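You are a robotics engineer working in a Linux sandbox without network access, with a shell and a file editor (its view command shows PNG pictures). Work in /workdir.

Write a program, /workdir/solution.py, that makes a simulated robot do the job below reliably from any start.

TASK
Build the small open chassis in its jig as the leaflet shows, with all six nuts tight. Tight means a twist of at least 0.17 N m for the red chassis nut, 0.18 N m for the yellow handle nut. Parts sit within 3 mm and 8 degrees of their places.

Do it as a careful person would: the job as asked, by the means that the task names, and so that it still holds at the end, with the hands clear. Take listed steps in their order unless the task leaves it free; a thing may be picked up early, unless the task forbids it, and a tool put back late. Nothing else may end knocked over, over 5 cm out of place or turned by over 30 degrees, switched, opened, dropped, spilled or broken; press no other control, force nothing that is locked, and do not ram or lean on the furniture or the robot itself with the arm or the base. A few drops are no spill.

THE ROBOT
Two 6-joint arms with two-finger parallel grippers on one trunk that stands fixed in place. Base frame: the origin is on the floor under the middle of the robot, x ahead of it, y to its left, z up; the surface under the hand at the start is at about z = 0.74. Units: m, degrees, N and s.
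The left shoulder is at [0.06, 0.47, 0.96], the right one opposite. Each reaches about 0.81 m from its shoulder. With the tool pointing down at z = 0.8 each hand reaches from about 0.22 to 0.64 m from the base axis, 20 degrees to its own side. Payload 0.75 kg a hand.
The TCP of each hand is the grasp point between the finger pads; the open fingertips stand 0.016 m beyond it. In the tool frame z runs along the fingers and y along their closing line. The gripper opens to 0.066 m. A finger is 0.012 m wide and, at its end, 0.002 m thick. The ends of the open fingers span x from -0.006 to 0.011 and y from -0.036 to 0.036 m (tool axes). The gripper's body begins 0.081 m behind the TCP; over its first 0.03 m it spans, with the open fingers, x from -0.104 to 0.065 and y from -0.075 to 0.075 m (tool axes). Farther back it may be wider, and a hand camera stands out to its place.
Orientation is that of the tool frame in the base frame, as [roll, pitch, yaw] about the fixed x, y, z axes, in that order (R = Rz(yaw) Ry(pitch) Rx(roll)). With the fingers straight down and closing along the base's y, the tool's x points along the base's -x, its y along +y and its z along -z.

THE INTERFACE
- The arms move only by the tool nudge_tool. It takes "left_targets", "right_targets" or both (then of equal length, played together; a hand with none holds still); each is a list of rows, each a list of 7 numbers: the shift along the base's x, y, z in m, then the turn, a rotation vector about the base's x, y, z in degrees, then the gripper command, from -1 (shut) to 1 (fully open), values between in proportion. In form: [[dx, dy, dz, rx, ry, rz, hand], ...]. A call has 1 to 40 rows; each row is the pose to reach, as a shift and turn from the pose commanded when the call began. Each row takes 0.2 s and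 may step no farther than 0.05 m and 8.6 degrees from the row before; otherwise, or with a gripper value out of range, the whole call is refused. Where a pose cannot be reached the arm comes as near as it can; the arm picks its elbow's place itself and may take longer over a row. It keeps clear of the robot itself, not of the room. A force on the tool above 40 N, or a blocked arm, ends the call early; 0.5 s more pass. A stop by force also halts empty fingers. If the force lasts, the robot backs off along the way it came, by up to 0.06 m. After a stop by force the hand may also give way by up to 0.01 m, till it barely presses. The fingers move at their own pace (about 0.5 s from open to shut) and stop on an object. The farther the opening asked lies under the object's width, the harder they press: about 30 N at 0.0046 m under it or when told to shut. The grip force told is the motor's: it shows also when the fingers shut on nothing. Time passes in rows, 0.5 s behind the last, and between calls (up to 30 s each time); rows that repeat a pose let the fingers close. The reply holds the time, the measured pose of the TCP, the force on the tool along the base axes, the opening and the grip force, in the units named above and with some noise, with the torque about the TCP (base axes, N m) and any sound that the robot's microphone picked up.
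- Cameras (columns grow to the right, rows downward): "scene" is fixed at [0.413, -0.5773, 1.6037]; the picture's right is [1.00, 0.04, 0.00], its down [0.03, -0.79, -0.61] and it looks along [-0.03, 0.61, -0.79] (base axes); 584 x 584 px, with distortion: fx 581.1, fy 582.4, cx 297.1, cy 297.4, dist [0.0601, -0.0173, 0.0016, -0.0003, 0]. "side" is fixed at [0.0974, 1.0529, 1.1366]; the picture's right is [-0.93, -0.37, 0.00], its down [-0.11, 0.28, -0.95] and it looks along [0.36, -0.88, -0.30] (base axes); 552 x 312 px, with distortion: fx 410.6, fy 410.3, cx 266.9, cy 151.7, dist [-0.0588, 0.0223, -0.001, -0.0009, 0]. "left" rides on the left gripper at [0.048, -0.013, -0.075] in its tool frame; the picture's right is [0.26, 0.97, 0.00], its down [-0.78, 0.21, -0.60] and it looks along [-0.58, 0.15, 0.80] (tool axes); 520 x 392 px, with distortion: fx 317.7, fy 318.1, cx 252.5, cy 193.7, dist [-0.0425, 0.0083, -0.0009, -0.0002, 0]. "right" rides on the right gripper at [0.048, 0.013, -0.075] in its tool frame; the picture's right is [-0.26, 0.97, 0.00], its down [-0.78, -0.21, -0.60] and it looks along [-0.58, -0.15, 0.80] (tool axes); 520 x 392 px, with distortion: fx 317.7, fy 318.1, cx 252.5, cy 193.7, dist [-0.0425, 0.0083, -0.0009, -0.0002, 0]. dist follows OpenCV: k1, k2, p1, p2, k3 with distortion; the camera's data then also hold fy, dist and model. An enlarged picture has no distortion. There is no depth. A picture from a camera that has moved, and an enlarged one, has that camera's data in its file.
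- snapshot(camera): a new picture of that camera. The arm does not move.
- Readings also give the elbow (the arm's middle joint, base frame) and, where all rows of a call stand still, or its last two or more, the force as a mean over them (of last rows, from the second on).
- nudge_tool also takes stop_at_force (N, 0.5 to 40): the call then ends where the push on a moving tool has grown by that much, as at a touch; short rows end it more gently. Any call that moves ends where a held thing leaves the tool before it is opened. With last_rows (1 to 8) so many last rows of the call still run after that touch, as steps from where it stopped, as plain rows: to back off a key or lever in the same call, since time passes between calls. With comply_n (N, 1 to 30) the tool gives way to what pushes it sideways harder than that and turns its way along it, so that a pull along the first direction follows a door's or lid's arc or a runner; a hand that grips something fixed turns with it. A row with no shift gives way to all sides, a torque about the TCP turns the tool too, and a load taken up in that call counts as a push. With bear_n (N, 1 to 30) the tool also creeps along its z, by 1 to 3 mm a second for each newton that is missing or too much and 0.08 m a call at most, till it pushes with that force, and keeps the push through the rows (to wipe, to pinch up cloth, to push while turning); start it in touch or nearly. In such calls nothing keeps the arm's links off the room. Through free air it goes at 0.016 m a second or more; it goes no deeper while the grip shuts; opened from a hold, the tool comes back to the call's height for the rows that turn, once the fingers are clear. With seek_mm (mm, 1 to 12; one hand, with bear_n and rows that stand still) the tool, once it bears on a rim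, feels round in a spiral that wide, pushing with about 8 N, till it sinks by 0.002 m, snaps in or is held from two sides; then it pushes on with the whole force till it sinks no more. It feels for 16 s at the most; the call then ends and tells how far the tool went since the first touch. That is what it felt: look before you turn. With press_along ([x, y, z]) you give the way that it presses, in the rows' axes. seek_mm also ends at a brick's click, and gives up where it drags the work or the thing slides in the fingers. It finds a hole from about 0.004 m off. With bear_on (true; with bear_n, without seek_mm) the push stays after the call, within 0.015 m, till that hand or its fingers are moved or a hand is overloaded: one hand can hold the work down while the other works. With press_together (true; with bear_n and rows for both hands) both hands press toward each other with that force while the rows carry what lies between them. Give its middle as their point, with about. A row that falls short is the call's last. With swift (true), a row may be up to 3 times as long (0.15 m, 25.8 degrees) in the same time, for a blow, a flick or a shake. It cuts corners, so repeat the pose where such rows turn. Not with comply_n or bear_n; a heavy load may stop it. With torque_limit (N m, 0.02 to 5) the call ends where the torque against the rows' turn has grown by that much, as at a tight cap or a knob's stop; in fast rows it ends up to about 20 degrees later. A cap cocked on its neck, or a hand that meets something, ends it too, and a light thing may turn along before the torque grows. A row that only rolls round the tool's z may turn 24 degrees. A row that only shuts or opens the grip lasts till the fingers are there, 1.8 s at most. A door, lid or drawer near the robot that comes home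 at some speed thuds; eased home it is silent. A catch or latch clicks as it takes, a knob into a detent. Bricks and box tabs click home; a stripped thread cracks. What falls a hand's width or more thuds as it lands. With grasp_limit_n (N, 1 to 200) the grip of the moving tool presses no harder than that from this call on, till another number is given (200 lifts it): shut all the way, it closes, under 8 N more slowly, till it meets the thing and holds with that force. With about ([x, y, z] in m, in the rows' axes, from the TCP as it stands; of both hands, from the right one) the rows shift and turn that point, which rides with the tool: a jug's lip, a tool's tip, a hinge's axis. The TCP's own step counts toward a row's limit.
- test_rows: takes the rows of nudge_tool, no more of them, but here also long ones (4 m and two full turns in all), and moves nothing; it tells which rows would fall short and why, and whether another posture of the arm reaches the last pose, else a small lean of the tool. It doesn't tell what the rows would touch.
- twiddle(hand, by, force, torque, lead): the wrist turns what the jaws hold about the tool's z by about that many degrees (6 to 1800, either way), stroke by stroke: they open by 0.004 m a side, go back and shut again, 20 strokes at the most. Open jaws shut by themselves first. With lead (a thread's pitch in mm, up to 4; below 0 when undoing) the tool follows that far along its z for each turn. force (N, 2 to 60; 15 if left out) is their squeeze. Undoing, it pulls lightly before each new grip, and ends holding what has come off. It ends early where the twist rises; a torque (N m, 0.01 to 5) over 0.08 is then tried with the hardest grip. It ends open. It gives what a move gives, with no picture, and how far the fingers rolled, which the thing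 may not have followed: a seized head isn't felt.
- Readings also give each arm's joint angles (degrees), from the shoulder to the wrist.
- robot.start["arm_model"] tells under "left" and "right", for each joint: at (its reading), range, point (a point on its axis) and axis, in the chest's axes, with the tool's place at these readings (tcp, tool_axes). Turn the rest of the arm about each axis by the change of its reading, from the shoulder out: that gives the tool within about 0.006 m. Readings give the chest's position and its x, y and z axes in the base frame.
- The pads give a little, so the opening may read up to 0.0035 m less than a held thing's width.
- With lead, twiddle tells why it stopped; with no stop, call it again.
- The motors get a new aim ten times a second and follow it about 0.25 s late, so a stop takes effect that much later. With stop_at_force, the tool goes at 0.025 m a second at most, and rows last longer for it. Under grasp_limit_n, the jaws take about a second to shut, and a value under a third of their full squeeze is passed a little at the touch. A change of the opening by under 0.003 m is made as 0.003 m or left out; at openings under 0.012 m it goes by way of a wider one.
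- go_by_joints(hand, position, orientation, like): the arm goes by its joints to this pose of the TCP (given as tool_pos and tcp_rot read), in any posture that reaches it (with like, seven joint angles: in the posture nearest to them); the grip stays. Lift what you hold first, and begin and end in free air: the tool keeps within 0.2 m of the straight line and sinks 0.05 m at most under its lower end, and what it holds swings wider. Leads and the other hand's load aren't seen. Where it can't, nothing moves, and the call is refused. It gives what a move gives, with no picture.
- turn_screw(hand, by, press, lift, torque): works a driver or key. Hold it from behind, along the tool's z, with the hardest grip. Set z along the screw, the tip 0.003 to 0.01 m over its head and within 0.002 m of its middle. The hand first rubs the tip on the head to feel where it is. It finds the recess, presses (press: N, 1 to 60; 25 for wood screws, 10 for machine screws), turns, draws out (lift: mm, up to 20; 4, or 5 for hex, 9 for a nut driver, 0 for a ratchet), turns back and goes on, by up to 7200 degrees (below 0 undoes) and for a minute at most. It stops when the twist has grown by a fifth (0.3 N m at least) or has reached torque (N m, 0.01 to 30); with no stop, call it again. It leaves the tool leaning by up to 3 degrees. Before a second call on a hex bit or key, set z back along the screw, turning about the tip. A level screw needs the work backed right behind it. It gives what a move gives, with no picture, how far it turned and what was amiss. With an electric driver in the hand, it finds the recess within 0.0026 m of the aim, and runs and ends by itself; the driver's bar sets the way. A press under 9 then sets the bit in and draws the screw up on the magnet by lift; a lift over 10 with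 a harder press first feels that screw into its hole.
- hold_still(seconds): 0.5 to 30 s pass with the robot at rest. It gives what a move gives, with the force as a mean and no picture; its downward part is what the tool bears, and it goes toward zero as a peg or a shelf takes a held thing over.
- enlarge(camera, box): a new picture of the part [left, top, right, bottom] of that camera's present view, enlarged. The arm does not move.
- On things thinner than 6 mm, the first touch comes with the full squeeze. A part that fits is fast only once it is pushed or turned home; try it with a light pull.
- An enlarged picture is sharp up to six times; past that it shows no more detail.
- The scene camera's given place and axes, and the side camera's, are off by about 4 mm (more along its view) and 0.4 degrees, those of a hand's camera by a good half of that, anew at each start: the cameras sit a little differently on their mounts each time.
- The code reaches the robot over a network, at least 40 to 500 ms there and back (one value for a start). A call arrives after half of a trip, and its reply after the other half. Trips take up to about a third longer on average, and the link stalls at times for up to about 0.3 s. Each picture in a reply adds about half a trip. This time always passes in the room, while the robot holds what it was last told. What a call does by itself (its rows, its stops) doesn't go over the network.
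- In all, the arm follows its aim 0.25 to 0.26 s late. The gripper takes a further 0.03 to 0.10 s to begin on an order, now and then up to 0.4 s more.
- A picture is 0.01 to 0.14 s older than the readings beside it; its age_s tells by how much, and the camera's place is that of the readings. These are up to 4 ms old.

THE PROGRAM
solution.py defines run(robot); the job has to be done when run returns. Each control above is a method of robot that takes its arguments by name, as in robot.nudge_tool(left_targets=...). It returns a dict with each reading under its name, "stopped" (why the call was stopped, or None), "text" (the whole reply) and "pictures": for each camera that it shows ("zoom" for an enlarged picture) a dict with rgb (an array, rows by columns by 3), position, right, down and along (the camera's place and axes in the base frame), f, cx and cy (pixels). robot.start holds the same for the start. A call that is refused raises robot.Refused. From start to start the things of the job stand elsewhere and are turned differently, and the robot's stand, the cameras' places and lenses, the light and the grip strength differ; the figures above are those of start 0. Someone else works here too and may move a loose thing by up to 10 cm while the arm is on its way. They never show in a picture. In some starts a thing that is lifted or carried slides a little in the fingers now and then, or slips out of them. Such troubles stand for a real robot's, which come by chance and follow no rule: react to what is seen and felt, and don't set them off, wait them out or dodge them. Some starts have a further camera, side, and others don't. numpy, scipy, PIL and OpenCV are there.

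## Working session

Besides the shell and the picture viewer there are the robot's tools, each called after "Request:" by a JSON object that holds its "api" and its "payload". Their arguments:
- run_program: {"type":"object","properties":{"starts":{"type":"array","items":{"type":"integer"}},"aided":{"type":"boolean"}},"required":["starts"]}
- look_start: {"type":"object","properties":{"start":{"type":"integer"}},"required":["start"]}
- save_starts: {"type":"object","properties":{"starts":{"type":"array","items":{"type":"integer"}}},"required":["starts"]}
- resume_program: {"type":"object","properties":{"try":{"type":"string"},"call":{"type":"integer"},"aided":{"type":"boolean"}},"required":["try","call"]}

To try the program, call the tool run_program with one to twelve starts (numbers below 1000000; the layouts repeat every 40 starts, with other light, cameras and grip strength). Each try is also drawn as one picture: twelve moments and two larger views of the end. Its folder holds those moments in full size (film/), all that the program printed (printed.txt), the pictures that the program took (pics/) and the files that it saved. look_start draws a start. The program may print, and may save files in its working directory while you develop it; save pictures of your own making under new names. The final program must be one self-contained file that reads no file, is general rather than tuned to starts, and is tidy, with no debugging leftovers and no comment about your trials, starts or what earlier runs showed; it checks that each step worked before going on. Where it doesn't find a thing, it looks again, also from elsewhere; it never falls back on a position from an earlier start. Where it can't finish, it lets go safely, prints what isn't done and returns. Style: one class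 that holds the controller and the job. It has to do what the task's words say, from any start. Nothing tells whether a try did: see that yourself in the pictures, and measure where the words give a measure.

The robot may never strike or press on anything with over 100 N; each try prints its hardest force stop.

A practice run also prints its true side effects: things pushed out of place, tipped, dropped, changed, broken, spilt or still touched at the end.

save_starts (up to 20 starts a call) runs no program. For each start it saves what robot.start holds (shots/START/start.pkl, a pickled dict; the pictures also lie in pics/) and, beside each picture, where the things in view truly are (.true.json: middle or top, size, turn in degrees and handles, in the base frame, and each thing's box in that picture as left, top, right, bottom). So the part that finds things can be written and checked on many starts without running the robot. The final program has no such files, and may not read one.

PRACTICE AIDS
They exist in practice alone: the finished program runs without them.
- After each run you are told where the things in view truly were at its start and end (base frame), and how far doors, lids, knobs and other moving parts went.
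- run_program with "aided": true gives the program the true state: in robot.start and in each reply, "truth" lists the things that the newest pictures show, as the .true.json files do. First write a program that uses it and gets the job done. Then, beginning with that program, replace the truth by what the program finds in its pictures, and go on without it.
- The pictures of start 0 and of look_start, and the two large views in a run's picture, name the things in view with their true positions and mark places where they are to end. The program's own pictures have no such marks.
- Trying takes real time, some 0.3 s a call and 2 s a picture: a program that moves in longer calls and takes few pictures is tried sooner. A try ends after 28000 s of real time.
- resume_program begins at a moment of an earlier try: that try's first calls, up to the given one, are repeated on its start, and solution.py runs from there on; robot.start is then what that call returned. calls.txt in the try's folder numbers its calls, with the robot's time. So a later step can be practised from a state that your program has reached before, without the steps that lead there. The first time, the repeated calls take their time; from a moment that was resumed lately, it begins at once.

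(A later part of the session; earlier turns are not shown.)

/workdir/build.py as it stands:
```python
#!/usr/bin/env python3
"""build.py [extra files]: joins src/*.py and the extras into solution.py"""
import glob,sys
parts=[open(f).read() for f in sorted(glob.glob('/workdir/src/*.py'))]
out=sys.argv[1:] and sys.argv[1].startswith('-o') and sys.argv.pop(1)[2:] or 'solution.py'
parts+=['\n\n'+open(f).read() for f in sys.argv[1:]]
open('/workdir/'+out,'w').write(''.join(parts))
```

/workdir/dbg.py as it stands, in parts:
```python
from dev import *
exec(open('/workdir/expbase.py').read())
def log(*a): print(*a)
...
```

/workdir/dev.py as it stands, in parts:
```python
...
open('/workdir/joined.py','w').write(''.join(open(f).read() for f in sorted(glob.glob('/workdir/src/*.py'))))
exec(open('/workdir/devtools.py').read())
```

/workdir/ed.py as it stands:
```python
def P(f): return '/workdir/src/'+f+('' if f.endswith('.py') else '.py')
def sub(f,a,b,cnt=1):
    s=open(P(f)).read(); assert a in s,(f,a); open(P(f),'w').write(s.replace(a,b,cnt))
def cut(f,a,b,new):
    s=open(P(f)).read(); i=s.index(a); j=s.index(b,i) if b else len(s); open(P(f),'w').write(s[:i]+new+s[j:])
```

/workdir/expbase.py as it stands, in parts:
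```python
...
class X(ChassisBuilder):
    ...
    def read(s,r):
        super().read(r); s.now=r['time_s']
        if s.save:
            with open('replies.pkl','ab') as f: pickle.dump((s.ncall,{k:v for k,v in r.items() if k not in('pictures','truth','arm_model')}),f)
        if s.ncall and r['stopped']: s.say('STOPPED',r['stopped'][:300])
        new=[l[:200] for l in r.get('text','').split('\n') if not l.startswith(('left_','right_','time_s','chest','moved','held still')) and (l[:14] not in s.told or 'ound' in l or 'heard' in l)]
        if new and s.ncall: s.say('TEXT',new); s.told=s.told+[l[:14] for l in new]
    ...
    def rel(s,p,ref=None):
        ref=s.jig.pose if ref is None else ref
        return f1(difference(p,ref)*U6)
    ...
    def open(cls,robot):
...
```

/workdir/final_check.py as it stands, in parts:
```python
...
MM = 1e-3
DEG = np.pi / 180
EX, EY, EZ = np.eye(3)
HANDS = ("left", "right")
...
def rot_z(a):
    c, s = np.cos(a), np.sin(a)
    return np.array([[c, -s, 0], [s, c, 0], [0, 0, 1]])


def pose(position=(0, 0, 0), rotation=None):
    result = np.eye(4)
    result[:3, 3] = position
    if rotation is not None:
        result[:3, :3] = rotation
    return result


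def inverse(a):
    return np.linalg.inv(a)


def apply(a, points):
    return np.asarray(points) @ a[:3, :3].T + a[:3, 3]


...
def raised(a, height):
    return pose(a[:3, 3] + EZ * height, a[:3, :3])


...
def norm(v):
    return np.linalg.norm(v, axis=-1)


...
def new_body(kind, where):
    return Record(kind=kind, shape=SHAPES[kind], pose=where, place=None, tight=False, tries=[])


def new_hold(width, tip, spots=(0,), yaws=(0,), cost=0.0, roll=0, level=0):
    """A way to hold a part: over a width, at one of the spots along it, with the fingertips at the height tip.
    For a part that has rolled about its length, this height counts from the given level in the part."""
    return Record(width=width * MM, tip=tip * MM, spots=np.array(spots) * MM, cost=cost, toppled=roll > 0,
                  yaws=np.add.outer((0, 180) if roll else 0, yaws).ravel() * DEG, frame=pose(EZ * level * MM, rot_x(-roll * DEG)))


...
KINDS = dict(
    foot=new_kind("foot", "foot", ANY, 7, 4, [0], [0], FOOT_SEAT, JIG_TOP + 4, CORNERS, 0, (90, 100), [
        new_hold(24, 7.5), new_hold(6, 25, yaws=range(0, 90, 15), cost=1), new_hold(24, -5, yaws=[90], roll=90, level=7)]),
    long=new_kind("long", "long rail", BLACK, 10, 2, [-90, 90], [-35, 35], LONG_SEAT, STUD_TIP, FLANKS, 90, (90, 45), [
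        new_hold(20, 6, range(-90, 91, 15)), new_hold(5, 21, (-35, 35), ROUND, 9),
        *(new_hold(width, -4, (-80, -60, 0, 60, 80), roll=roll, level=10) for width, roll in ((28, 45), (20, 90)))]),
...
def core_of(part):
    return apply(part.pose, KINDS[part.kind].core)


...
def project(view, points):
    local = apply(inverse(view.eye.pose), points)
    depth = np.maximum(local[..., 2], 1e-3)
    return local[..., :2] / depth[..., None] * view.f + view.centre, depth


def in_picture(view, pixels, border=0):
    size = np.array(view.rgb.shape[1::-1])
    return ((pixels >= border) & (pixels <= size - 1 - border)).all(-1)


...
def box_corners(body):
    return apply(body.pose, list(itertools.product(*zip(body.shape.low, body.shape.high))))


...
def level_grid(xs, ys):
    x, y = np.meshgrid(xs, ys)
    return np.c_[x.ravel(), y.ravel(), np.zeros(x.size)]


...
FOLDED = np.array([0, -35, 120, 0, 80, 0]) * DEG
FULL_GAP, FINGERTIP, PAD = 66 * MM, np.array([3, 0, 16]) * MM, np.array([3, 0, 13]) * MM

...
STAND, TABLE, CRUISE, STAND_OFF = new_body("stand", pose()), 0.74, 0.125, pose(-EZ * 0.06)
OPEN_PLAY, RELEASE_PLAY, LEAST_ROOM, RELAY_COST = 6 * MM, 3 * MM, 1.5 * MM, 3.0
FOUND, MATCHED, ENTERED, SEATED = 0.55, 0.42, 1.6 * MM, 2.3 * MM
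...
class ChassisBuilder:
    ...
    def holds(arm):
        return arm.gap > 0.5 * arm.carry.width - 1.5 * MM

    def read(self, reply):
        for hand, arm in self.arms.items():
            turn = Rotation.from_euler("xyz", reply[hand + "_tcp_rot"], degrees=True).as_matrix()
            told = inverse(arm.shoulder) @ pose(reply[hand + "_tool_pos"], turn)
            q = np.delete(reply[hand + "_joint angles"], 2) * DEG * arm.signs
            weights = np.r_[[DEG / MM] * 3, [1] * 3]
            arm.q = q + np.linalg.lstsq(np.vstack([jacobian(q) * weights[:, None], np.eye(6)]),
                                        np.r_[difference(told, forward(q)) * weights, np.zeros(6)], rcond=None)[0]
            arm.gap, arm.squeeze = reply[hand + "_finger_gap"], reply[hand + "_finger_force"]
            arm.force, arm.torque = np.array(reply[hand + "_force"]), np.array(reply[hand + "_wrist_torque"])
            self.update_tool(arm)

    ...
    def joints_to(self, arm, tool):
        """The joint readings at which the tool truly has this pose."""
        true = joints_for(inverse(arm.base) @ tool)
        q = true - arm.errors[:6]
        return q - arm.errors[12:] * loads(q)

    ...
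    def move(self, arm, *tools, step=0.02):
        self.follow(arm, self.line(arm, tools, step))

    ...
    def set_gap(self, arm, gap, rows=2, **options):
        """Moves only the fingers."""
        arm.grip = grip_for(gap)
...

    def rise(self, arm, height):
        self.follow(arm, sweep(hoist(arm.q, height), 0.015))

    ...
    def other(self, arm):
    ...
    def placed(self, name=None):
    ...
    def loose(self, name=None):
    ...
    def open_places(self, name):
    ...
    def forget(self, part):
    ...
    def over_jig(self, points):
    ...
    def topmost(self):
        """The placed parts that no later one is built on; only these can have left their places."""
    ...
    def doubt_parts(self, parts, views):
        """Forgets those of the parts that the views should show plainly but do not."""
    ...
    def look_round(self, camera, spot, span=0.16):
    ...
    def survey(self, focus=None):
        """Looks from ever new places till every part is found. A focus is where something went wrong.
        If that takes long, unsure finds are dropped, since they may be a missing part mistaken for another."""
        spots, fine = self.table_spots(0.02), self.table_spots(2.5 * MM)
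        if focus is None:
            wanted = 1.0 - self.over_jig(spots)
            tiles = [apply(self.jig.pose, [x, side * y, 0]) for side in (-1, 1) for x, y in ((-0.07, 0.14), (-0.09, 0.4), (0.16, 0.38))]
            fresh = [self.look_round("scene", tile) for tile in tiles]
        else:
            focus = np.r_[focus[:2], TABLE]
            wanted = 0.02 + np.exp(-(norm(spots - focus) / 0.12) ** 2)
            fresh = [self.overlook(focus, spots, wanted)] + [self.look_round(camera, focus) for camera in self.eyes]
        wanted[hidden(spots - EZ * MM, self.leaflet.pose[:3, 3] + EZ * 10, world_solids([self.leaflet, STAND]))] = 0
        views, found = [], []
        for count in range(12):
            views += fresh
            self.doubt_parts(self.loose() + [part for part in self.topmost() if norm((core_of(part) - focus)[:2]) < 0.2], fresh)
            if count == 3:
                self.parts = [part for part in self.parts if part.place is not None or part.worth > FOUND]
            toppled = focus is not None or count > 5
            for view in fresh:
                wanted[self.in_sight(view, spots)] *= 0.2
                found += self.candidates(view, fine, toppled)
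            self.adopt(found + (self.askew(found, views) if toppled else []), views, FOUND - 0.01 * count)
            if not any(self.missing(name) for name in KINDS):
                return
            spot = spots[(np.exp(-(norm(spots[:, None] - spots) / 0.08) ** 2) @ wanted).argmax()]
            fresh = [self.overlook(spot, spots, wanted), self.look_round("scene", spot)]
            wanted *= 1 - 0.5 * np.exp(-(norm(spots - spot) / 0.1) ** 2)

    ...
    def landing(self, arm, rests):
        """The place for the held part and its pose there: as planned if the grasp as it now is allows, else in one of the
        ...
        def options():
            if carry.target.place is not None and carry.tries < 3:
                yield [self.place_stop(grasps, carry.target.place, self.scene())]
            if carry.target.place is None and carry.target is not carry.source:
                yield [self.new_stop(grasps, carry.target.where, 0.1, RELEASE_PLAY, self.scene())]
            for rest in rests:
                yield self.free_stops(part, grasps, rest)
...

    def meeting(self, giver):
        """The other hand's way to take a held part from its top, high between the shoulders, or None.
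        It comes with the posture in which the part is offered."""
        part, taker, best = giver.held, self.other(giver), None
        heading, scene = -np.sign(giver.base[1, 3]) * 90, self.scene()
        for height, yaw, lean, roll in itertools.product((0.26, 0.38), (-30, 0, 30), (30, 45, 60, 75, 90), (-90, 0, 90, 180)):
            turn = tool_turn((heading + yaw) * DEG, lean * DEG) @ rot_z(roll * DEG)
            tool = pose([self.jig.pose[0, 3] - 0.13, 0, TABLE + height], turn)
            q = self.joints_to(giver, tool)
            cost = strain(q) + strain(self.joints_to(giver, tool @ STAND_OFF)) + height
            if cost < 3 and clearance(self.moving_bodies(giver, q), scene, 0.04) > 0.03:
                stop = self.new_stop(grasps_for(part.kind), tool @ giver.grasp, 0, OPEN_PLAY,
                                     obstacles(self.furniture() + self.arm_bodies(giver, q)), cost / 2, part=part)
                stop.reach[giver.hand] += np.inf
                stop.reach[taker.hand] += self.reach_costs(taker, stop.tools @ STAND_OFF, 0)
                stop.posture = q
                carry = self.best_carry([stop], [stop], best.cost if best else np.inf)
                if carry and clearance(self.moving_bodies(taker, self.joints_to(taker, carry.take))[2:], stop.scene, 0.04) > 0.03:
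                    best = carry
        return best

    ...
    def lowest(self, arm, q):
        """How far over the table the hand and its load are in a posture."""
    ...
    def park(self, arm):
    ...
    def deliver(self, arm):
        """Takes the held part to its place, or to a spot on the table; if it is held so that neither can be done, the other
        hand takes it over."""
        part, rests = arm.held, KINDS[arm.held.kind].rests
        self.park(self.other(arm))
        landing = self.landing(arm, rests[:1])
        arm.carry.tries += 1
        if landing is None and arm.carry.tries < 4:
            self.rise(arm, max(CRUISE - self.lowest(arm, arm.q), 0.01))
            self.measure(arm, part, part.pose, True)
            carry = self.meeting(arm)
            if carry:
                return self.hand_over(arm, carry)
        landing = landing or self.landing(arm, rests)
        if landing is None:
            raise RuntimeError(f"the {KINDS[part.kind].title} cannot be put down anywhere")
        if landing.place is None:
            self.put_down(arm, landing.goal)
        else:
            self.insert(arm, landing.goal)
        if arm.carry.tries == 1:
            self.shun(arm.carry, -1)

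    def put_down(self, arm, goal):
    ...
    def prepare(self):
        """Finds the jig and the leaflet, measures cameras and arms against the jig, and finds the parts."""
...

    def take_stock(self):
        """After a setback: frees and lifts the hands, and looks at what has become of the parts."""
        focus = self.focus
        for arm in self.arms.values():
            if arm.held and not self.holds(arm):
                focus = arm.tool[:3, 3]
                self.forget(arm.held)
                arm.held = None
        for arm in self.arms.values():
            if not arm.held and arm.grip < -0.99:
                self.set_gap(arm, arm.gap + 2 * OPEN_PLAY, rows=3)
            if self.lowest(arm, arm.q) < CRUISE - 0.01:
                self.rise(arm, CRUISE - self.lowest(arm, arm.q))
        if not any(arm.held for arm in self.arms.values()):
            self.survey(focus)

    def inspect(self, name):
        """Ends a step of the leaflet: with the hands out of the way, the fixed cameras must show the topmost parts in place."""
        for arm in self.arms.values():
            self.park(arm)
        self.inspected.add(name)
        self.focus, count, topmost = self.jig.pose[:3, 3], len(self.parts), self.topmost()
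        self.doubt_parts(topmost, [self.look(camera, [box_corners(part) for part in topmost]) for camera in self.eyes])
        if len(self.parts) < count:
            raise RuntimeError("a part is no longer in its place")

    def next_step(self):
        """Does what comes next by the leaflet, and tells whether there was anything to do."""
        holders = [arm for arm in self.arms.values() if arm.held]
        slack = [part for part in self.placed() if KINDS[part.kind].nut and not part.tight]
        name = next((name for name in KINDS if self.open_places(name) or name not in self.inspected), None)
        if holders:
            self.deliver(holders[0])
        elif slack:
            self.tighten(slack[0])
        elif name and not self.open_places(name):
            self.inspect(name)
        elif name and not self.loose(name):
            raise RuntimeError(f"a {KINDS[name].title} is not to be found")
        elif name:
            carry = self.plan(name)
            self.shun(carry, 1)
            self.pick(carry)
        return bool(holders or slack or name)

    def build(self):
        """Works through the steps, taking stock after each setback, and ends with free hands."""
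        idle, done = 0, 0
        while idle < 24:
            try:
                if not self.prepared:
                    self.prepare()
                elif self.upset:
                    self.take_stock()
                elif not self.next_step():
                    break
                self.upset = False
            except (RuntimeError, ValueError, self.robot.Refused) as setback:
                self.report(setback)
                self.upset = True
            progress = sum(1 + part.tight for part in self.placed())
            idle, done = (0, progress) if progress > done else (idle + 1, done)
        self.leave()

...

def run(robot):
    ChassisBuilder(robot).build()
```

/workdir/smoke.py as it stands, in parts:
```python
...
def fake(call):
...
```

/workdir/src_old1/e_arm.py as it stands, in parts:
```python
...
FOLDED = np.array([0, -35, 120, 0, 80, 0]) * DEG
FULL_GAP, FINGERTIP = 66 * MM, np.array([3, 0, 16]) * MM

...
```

```bash
cd /workdir && python3 - <<'E'
from ed import *
sub('a_geom','EX, EY, EZ = np.eye(3)','EX, EZ = np.eye(3)[[0, 2]]')
sub('e_arm','FULL_GAP, FINGERTIP, PAD = 66 * MM, np.array([3, 0, 16]) * MM, np.array([3, 0, 13]) * MM','FULL_GAP, FINGERTIP = 66 * MM, np.array([3, 0, 16]) * MM')
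sub('f1_motion','''            arm.gap, arm.squeeze = reply[hand + "_finger_gap"], reply[hand + "_finger_force"]
            arm.force, arm.torque = np.array(reply[hand + "_force"]), np.array(reply[hand + "_wrist_torque"])
''','''            arm.gap, arm.torque = reply[hand + "_finger_gap"], np.array(reply[hand + "_wrist_torque"])
''')
sub('f2b_survey','''            self.doubt_parts(self.loose() + [part for part in self.topmost() if norm((core_of(part) - focus)[:2]) < 0.2], fresh)
''','''            near = [part for part in self.topmost() if focus is None or norm((core_of(part) - focus)[:2]) < 0.2]
            self.doubt_parts(self.loose() + near, fresh)
''')
sub('f3_planning','''    def meeting(self, giver):''','''    def way_back(self, arm):
        """The landing for a held part that can rest nowhere: as it hangs, just over the spot that it was taken from."""
        tool = arm.carry.take
        height = self.lowest(arm, self.joints_to(arm, tool))
        sink = min(height, 0) if self.over_jig(tool[:3, 3]) else height
        return Record(place=None, goal=raised(tool @ arm.grasp, 2 * MM - sink))

    def meeting(self, giver):''')
sub('f4_handling','''        landing = landing or self.landing(arm, rests)
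        if landing is None:
            raise RuntimeError(f"the {KINDS[part.kind].title} cannot be put down anywhere")
''','''        landing = landing or self.landing(arm, rests) or self.way_back(arm)
''')
cut('f6_job','    def take_stock(self):','    def inspect(','''    def free_hands(self):
        """Opens the hands that carry nothing and lifts both. Tells where a part was lost, or else where the work was."""
        self.read(self.robot.hold_still(seconds=0.5))
        focus = self.focus
        for arm in self.holders():
            if not self.holds(arm):
                focus = arm.tool[:3, 3]
                self.forget(arm.held)
                arm.held = None
        for arm in self.arms.values():
            if not arm.held and arm.grip < -0.99:
                self.set_gap(arm, arm.gap + 2 * OPEN_PLAY, rows=3)
            if self.lowest(arm, arm.q) < CRUISE - 0.01:
                self.rise(arm, CRUISE - self.lowest(arm, arm.q))
        return focus

    def holders(self):
        return [arm for arm in self.arms.values() if arm.held]

    def take_stock(self):
        """After a setback: frees the hands, and looks at what has become of the parts."""
        focus = self.free_hands()
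        if not self.holders():
            self.survey(focus)

''')
sub('f6_job','        holders = [arm for arm in self.arms.values() if arm.held]\n','        holders = self.holders()\n')
cut('f6_job','    def build(self):','def run(robot):','''    @contextlib.contextmanager
    def attempt(self):
        """Catches and reports a setback, and notes whether there was one."""
        try:
            yield
            self.upset = False
        except (RuntimeError, ValueError, self.robot.Refused) as setback:
            self.upset = True
            self.report(setback)

    def report(self, setback):
        print(f"Setback: {setback}")

    def build(self):
        """Works through the steps, taking stock after each setback, till all is done or nothing comes of it any more."""
        idle, done = 0, 0
        while idle < 24:
            with self.attempt():
                if not self.prepared:
                    self.prepare()
                elif self.upset:
                    self.take_stock()
                elif not self.next_step():
                    break
            progress = sum(1 + part.tight for part in self.placed())
            idle, done = (0, progress) if progress > done else (idle + 1, done)
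        if self.prepared:
            self.leave()
        self.sum_up()

    def leave(self):
        """Puts down what is still held and takes the hands away."""
        with self.attempt():
            self.free_hands()
        for arm in self.holders():
            with self.attempt():
                arm.carry.tries = 3
                self.put_down(arm, (self.landing(arm, KINDS[arm.held.kind].rests) or self.way_back(arm)).goal)
        for arm in self.arms.values():
            with self.attempt():
                self.park(arm)

    def sum_up(self):
        counts = {kind.title: len(self.open_places(name)) for name, kind in KINDS.items()}
        undone = [f"{count} x {title} not in place" for title, count in counts.items() if count]
        undone += [f"{KINDS[nut.kind].title} not tight" for nut in self.slack_nuts()]
        print("Not done: " + "; ".join(undone) if undone else "The chassis is built and its six nuts are tight.")


''')
sub('f6_job','''        holders = self.holders()
        slack = [part for part in self.placed() if KINDS[part.kind].nut and not part.tight]
''','''        holders, slack = self.holders(), self.slack_nuts()
''')
sub('f6_job','''    def take_stock(self):''','''    def slack_nuts(self):
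        return [part for part in self.placed() if KINDS[part.kind].nut and not part.tight]

    def take_stock(self):''')
s=open(P('f4_handling')).read(); open(P('f4_handling'),'w').write(s.rstrip('\n')+'\n')
s=open(P('f5_nuts')).read(); open(P('f5_nuts'),'w').write('\n'+s.strip('\n')+'\n\n')
s=open('devtools.py').read(); open('devtools.py','w').write(s.replace("U6=","EY=np.eye(3)[1]; PAD=np.array([3,0,13])*MM\nU6=",1))
s=open('expbase.py').read(); open('expbase.py','w').write(s.replace("super().read(r); s.now=r['time_s']\n","super().read(r); s.now=r['time_s']\n        for h,a in s.arms.items(): a.force=np.array(r[h+'_force']); a.squeeze=r[h+'_finger_force']\n",1))
E
python3 build.py -ofinal_check.py; awk 'length>130{print FILENAME":"FNR": "$0}' src/*.py; tail -125 final_check.py; cat dbg.py | head -30
```

```text
src/c_parts.py:179:         *(new_hold(width, tip, (-20, 20), roll=roll, level=30) for width, tip, roll in ((18, -7, 45), (10, -4, 90), (16, -2, 180)))]),
src/f1_motion.py:217:         self.move(arm, *(goal @ pose([x, y, 0], rot_z(turn / (lever + 0.03))) @ inverse(frame) for x, y, turn in corners), step=4 * MM)
src/f2_seeing.py:68:         tries = [new_body("leaflet", self.jig.pose @ pose(shift)) for shift in level_grid((0.11, 0.13), np.linspace(-0.08, 0.08, 11))]
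src/f2b_survey.py:90:             match -= 0.03 * sum(other.kind == part.kind and norm(core_of(other) - core_of(part)) < 0.015 for other in self.refuted)
src/f2b_survey.py:144:             tiles = [apply(self.jig.pose, [x, side * y, 0]) for side in (-1, 1) for x, y in ((-0.07, 0.14), (-0.09, 0.4), (0.16, 0.38))]
src/f4_handling.py:92:         near = [other for other in self.loose() if other is not part and in_picture(view, project(view, box_corners(other))[0]).any()]
        for k, camera in itertools.product(range(4), self.eyes):
            for arm in self.arms.values():
                arm.parking = self.parkings(arm)[k]
                self.follow(arm, sweep([arm.q, arm.parking]), learn=0.2)
            self.jig = self.find_jig(camera)
            if self.jig.match > MATCHED:
                break
        else:
            raise RuntimeError("the jig is not in sight")
        self.leaflet = new_body("leaflet", self.jig.pose @ pose([0.12, 0, 0]))
        self.calibrate_eyes()
        self.find_leaflet()
        for arm in self.arms.values():
            self.calibrate_arm(arm)
            self.park(arm)
        self.survey()
        self.prepared = True

    def free_hands(self):
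        """Opens the hands that carry nothing and lifts both. Tells where a part was lost, or else where the work was."""
        self.read(self.robot.hold_still(seconds=0.5))
        focus = self.focus
        for arm in self.holders():
            if not self.holds(arm):
                focus = arm.tool[:3, 3]
                self.forget(arm.held)
                arm.held = None
        for arm in self.arms.values():
            if not arm.held and arm.grip < -0.99:
                self.set_gap(arm, arm.gap + 2 * OPEN_PLAY, rows=3)
            if self.lowest(arm, arm.q) < CRUISE - 0.01:
                self.rise(arm, CRUISE - self.lowest(arm, arm.q))
        return focus

    def holders(self):
        return [arm for arm in self.arms.values() if arm.held]

    def slack_nuts(self):
        return [part for part in self.placed() if KINDS[part.kind].nut and not part.tight]

    def take_stock(self):
        """After a setback: frees the hands, and looks at what has become of the parts."""
        focus = self.free_hands()
        if not self.holders():
            self.survey(focus)

    def inspect(self, name):
        """Ends a step of the leaflet: with the hands out of the way, the fixed cameras must show the topmost parts in place."""
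        for arm in self.arms.values():
            self.park(arm)
        self.inspected.add(name)
        self.focus, count, topmost = self.jig.pose[:3, 3], len(self.parts), self.topmost()
        self.doubt_parts(topmost, [self.look(camera, [box_corners(part) for part in topmost]) for camera in self.eyes])
        if len(self.parts) < count:
            raise RuntimeError("a part is no longer in its place")

    def next_step(self):
        """Does what comes next by the leaflet, and tells whether there was anything to do."""
        holders, slack = self.holders(), self.slack_nuts()
        name = next((name for name in KINDS if self.open_places(name) or name not in self.inspected), None)
        if holders:
            self.deliver(holders[0])
        elif slack:
            self.tighten(slack[0])
        elif name and not self.open_places(name):
            self.inspect(name)
        elif name and not self.loose(name):
            raise RuntimeError(f"a {KINDS[name].title} is not to be found")
        elif name:
            carry = self.plan(name)
            self.shun(carry, 1)
            self.pick(carry)
        return bool(holders or slack or name)

    @contextlib.contextmanager
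    def attempt(self):
        """Catches and reports a setback, and notes whether there was one."""
        try:
            yield
            self.upset = False
        except (RuntimeError, ValueError, self.robot.Refused) as setback:
            self.upset = True
            self.report(setback)

    def report(self, setback):
        print(f"Setback: {setback}")

    def build(self):
        """Works through the steps, taking stock after each setback, till all is done or nothing comes of it any more."""
        idle, done = 0, 0
        while idle < 24:
            with self.attempt():
                if not self.prepared:
                    self.prepare()
                elif self.upset:
                    self.take_stock()
                elif not self.next_step():
                    break
            progress = sum(1 + part.tight for part in self.placed())
            idle, done = (0, progress) if progress > done else (idle + 1, done)
        if self.prepared:
            self.leave()
        self.sum_up()

    def leave(self):
        """Puts down what is still held and takes the hands away."""
        with self.attempt():
            self.free_hands()
        for arm in self.holders():
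            with self.attempt():
                arm.carry.tries = 3
                self.put_down(arm, (self.landing(arm, KINDS[arm.held.kind].rests) or self.way_back(arm)).goal)
        for arm in self.arms.values():
            with self.attempt():
                self.park(arm)

    def sum_up(self):
        counts = {kind.title: len(self.open_places(name)) for name, kind in KINDS.items()}
        undone = [f"{count} x {title} not in place" for title, count in counts.items() if count]
        undone += [f"{KINDS[nut.kind].title} not tight" for nut in self.slack_nuts()]
        print("Not done: " + "; ".join(undone) if undone else "The chassis is built and its six nuts are tight.")


def run(robot):
    ChassisBuilder(robot).build()
from dev import *
exec(open('/workdir/expbase.py').read())
def log(*a): print(*a)
def state(d,call): return X.load(Record(),glob.glob(f'runs/{d}/state_{call}_*')[0])

from util import loadpic
def picmap(d):
    calls=[int(l.split()[0]) for l in open(f'runs/{d}/calls.txt') if l.split()[3:4]==['enlarge']]
    pics=sorted(glob.glob(f'runs/{d}/pics/*_zoom.png'),key=lambda f:int(f.split('/')[-1].split('_')[0]))
    return dict(zip(calls[-len(pics):],pics))
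class Replay:
    """gives stored replies by call number"""
    class Refused(Exception): pass
    def __init__(s,d,x):
        s.pics=picmap(d); s.x=x; s.replies={}
        if os.path.exists(f'runs/{d}/replies.pkl'):
            f=open(f'runs/{d}/replies.pkl','rb')
            try:
                while True: k,r=pickle.load(f); s.replies[k]=r
            except EOFError: pass
    def enlarge(s,**k): return dict(pictures=dict(zoom=loadpic(s.pics[s.x.ncall])))
    def __getattr__(s,name):
        return lambda **k: s.replies[s.x.ncall]
def replay(d,call):
    s=state(d,call); s.robot=Replay(d,s); s.save=False; return s
def at_picture(s,arm,call):
    p=loadpic(s.robot.pics[call]); arm.q=joints_for(inverse(arm.shoulder)@camera_pose(p)@inverse(arm.given_mount)); s.update_tool(arm); s.ncall=call-1
```

```bash
cd /workdir && python3 - <<'E'
from ed import *
sub('c_parts','''        *(new_hold(width, tip, (-20, 20), roll=roll, level=30) for width, tip, roll in ((18, -7, 45), (10, -4, 90), (16, -2, 180)))]),''','''        *(new_hold(width, tip, (-20, 20), roll=roll, level=30)
          for width, tip, roll in ((18, -7, 45), (10, -4, 90), (16, -2, 180)))]),''')
sub('f1_motion','''        self.move(arm, *(goal @ pose([x, y, 0], rot_z(turn / (lever + 0.03))) @ inverse(frame) for x, y, turn in corners), step=4 * MM)
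''','''        tools = [goal @ pose([x, y, 0], rot_z(turn / (lever + 0.03))) @ inverse(frame) for x, y, turn in corners]
        self.move(arm, *tools, step=4 * MM)
''')
sub('f2_seeing','''        tries = [new_body("leaflet", self.jig.pose @ pose(shift)) for shift in level_grid((0.11, 0.13), np.linspace(-0.08, 0.08, 11))]
''','''        shifts = level_grid((0.11, 0.13), np.linspace(-0.08, 0.08, 11))
        tries = [new_body("leaflet", self.jig.pose @ pose(shift)) for shift in shifts]
''')
sub('f2b_survey','''            match -= 0.03 * sum(other.kind == part.kind and norm(core_of(other) - core_of(part)) < 0.015 for other in self.refuted)
''','''            match -= 0.03 * sum(old.kind == part.kind and norm(core_of(old) - core_of(part)) < 0.015 for old in self.refuted)
''')
sub('f2b_survey','''            tiles = [apply(self.jig.pose, [x, side * y, 0]) for side in (-1, 1) for x, y in ((-0.07, 0.14), (-0.09, 0.4), (0.16, 0.38))]
            fresh = [self.look_round("scene", tile) for tile in tiles]
''','''            tiles = [[x, side * y, 0] for side in (-1, 1) for x, y in ((-0.07, 0.14), (-0.09, 0.4), (0.16, 0.38))]
            fresh = [self.look_round("scene", tile) for tile in apply(self.jig.pose, tiles)]
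''')
sub('f4_handling','''        near = [other for other in self.loose() if other is not part and in_picture(view, project(view, box_corners(other))[0]).any()]
''','''        near = [other for other in self.loose()
                if other is not part and in_picture(view, project(view, box_corners(other))[0]).any()]
''')
sub('f1_motion','OPEN_PLAY, RELEASE_PLAY, LEAST_ROOM, RELAY_COST = 6 * MM, 3 * MM, 1.5 * MM, 3.0','OPEN_PLAY, RELEASE_PLAY, LEAST_ROOM, RELAY_COST, TRIES_PER_GRASP = 6 * MM, 3 * MM, 1.5 * MM, 3.0, 3')
sub('f3_planning','carry.tries < 3:','carry.tries < TRIES_PER_GRASP:')
sub('f4_handling','arm.carry.tries < 4:','arm.carry.tries <= TRIES_PER_GRASP:')
sub('f6_job','arm.carry.tries = 3','arm.carry.tries = TRIES_PER_GRASP')
E
cat dev.py; python3 build.py -ofinal_check.py; cat > smoke3.py <<'E'
from smoke import *
s=fake(1186); a=s.arms['right']; l=s.way_back(a); print('way back',s.rel(l.goal),s.rel(a.carry.source.where))
s.robot.hold_still=lambda **k:None; s.read=lambda r:None; s.MAXSET=99
s.leave(); s.sum_up(); print([x.held for x in s.arms.values()],s.upset)
s=fake(1186); s.robot.hold_still=lambda **k:None; s.read=lambda r:None; s.MAXSET=99
s.next_step=lambda:False; s.build()
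E
export OMP_NUM_THREADS=1; (python3 smoke.py 2>&1 | cut -c1-200 | tail -25) & (python3 smoke3.py 2>&1 | cut -c1-200 | tail -30; python3 smoke2.py 21 | tail -3); wait
```

```text
import pickle,glob,sys,time
sys.path.insert(0,'/workdir')
exec(compile(''.join(open(f).read() for f in sorted(glob.glob('/workdir/src/*.py'))),'/workdir/joined.py','exec'))
open('/workdir/joined.py','w').write(''.join(open(f).read() for f in sorted(glob.glob('/workdir/src/*.py'))))
exec(open('/workdir/devtools.py').read())
way back [203.7 -261.2 2.2 1.6 -0.7 42.3] [203.5 -261.6 0.0 -0.0 0.0 43.5]
1186  2044s   travel right [62.8 53.0 75.6 70.2 22.2 -96.1] [0.0 0.0 0.0 0.0 0.0 0.0] 0.2s
1189  2044s     fit98 red m=0.10 n=23 d [-1.5 -0.4 -3.8 -4.1 -3.2 -0.0] sd [0.8 1.8 0.6 1.1 1.4 2.0] eyes [0.13, 0.0, 0.07] [-0.6 1.0 1.5 0.2 0.1 0.1] 0.3s
1189  2044s     fit99 red m=0.00 n=1 d [-0.3 0.0 -0.0 -0.1 -0.1 0.0] sd [0.9 1.6 0.7 1.8 1.8 2.0] eyes [0.04, 0.0, 0.07] [-0.1 0.1 0.0 0.0 0.0 0.0] 0.2s
1190  2044s     fit100 red m=0.02 n=4 d [0.7 -2.0 -0.0 0.0 -0.0 -0.2] sd [1.3 2.7 0.0 0.0 0.0 6.0] eyes [0.02] [0.0 0.1 0.1 0.0 -0.0 -0.0] 0.1s
1190  2044s SETBACK RuntimeError("the hand's camera does not see the red nut") < leave:2312 put_down:1987 locate:1842
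1190 2044s the hand's camera does not see the red nut
1190  2044s   travel right [-60.0 -35.0 125.0 0.0 80.0 0.0] [0.0 0.0 0.0 0.0 0.0 0.0] 0.2s
Not done: 1 x red nut not in place; 2 x board carrier not in place; 2 x upright not in place; 1 x handle not in place; 2 x yellow nut not in place
[None, None] False
1186  2044s   travel right [62.8 53.0 75.6 70.2 22.2 -96.1] [0.0 0.0 0.0 0.0 0.0 0.0] 0.2s
1189  2044s     fit98 red m=0.10 n=23 d [-1.5 -0.4 -3.8 -4.1 -3.2 -0.0] sd [0.8 1.8 0.6 1.1 1.4 2.0] eyes [0.13, 0.0, 0.07] [-0.6 1.0 1.5 0.2 0.1 0.1] 0.3s
1189  2044s     fit99 red m=0.00 n=1 d [-0.3 0.0 -0.0 -0.1 -0.1 0.0] sd [0.9 1.6 0.7 1.8 1.8 2.0] eyes [0.04, 0.0, 0.07] [-0.1 0.1 0.0 0.0 0.0 0.0] 0.2s
1190  2044s     fit100 red m=0.02 n=4 d [0.7 -2.0 -0.0 0.0 -0.0 -0.2] sd [1.3 2.7 0.0 0.0 0.0 6.0] eyes [0.02] [0.0 0.1 0.1 0.0 -0.0 -0.0] 0.1s
1190  2044s SETBACK RuntimeError("the hand's camera does not see the red nut") < leave:2312 put_down:1987 locate:1842
1190 2044s the hand's camera does not see the red nut
1190  2044s   travel right [-60.0 -35.0 125.0 0.0 80.0 0.0] [0.0 0.0 0.0 0.0 0.0 0.0] 0.3s
Not done: 1 x red nut not in place; 2 x board carrier not in place; 2 x upright not in place; 1 x handle not in place; 2 x yellow nut not in place
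21 0.32 {'foot': 2, 'cross': 2, 'upright': 1} 28s [np.float64(0.76), np.float64(0.76), np.float64(0.74), np.float64(0.72)]
  71   250s   travel left [90.0 -35.0 125.0 0.0 80.0 0.0] [0.0 0.0 0.0 0.0 0.0 0.0] 0.2s
  71   250s   travel right [48.6 14.7 80.0 -20.9 99.3 -52.8] [0.0 0.0 0.0 0.0 0.0 0.0] 0.2s
RuntimeError enough [('foot', False), ('foot', False)]
  73   250s   travel right [-60.0 -35.0 125.0 0.0 80.0 0.0] [0.0 0.0 0.0 0.0 0.0 0.0] 0.2s
  73   250s   travel left [-46.0 25.6 61.6 8.1 101.4 42.4] [0.0 0.0 0.0 0.0 0.0 0.0] 0.2s
RuntimeError enough []
1186  2044s   travel right [67.4 57.8 50.1 -18.4 24.4 13.4] [0.0 0.0 0.0 0.0 0.0 0.0] 0.3s
1189  2044s     fit98 red m=0.10 n=23 d [-2.0 -0.2 -7.7 -4.8 -0.3 -0.0] sd [0.8 1.0 0.4 1.2 1.3 2.0] eyes [0.1, 0.0, 0.05] [0.8 0.7 -1.6 0.0 0.6 0.1] 0.5s
1189  2044s     fit99 red m=0.12 n=25 d [-0.4 -0.2 0.0 -1.0 0.5 -0.1] sd [1.1 1.4 0.5 1.1 1.3 2.0] eyes [0.1, 0.0, 0.06] [-0.5 -0.3 0.0 0.1 0.0 -0.0] 0.3s
RuntimeError the cameras do not see the red nut where it should be
1170  2001s     fit97 red m=0.00 n=0 d [0.0 0.0 0.0 0.0 0.0 0.0] sd [8.0 8.0 0.0 0.0 0.0 6.0] eyes [0.0] [0.0 0.0 0.0 0.0 0.0 0.0] 0.0s
RuntimeError the hand's camera does not see the red nut
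1170  2001s PLAN red right cost 3.8 w 24.0 tip [0.0 0.0 9.8] lean 50 from [203.5 -261.6 0.0 -0.0 0.0 43.5] to [-59.7 90.2 62.6 0.0 0.0 0.0]  2.5s
1170  2001s   travel left [90.0 -35.0 125.0 0.0 80.0 0.0] [0.0 0.0 0.0 0.0 0.0 0.0] 0.2s
1170  2001s   travel right [47.6 37.2 62.9 -23.1 71.4 61.9] [0.0 0.0 0.0 0.0 0.0 0.0] 0.2s
RuntimeError the red nut is not where it was
1172  2001s   travel right [-60.0 -35.0 125.0 0.0 80.0 0.0] [0.0 0.0 0.0 0.0 0.0 0.0] 0.2s
1174  2001s INSPECT red 2
RuntimeError a part is no longer in its place
  76   250s   travel left [-46.0 25.6 61.6 8.1 101.4 42.4] [0.0 0.0 0.0 0.0 0.0 0.0] 0.1s
RuntimeError enough [('upright', False), ('foot', True), ('foot', True), ('foot', True), ('foot', True), ('long', True), ('long', True)]
```

```bash
cd /workdir && ls runs | sed 's/.*start//' | sort -n | uniq | tr '\n' ' '; echo; ls shots | sort -n | tr '\n' ' '; python3 build.py && python3 -c "
import importlib.util,time
t=time.time(); s=importlib.util.spec_from_file_location('sol','solution.py'); m=importlib.util.module_from_spec(s); s.loader.exec_module(m); print('ok',time.time()-t)"; grep -n "open(\|pickle\|truth\|print(" solution.py; wc solution.py; df -h /workdir | tail -1; du -sh runs; rm final_check.py
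```

```text
0 1 2 3 4 5 6 7 9 12 13 14 15 17 19 20 21 22 23 24 25 26 27 28 29 30 31 43 46 50 54 56 58 60 61 62 63 64 65 66 67 68 69 70 71 81 84 87 88 89 91 93 100 101 102 120 122 125 126 129 132 134 135 137 138 139 160 161 162 165 166 167 170 172 174 177 178 179 
0 1 2 3 4 5 6 7 8 9 10 11 12 13 14 15 16 17 18 19 20 21 22 23 24 25 26 27 28 29 30 31 ok 0.7486927509307861
2286:        print(f"Setback: {setback}")
2321:        print("Not done: " + "; ".join(undone) if undone else "The chassis is built and its six nuts are tight.")
  2325  15351 125642 solution.py
/dev/vda        252G   12G   70G  15% /
11G	runs
```

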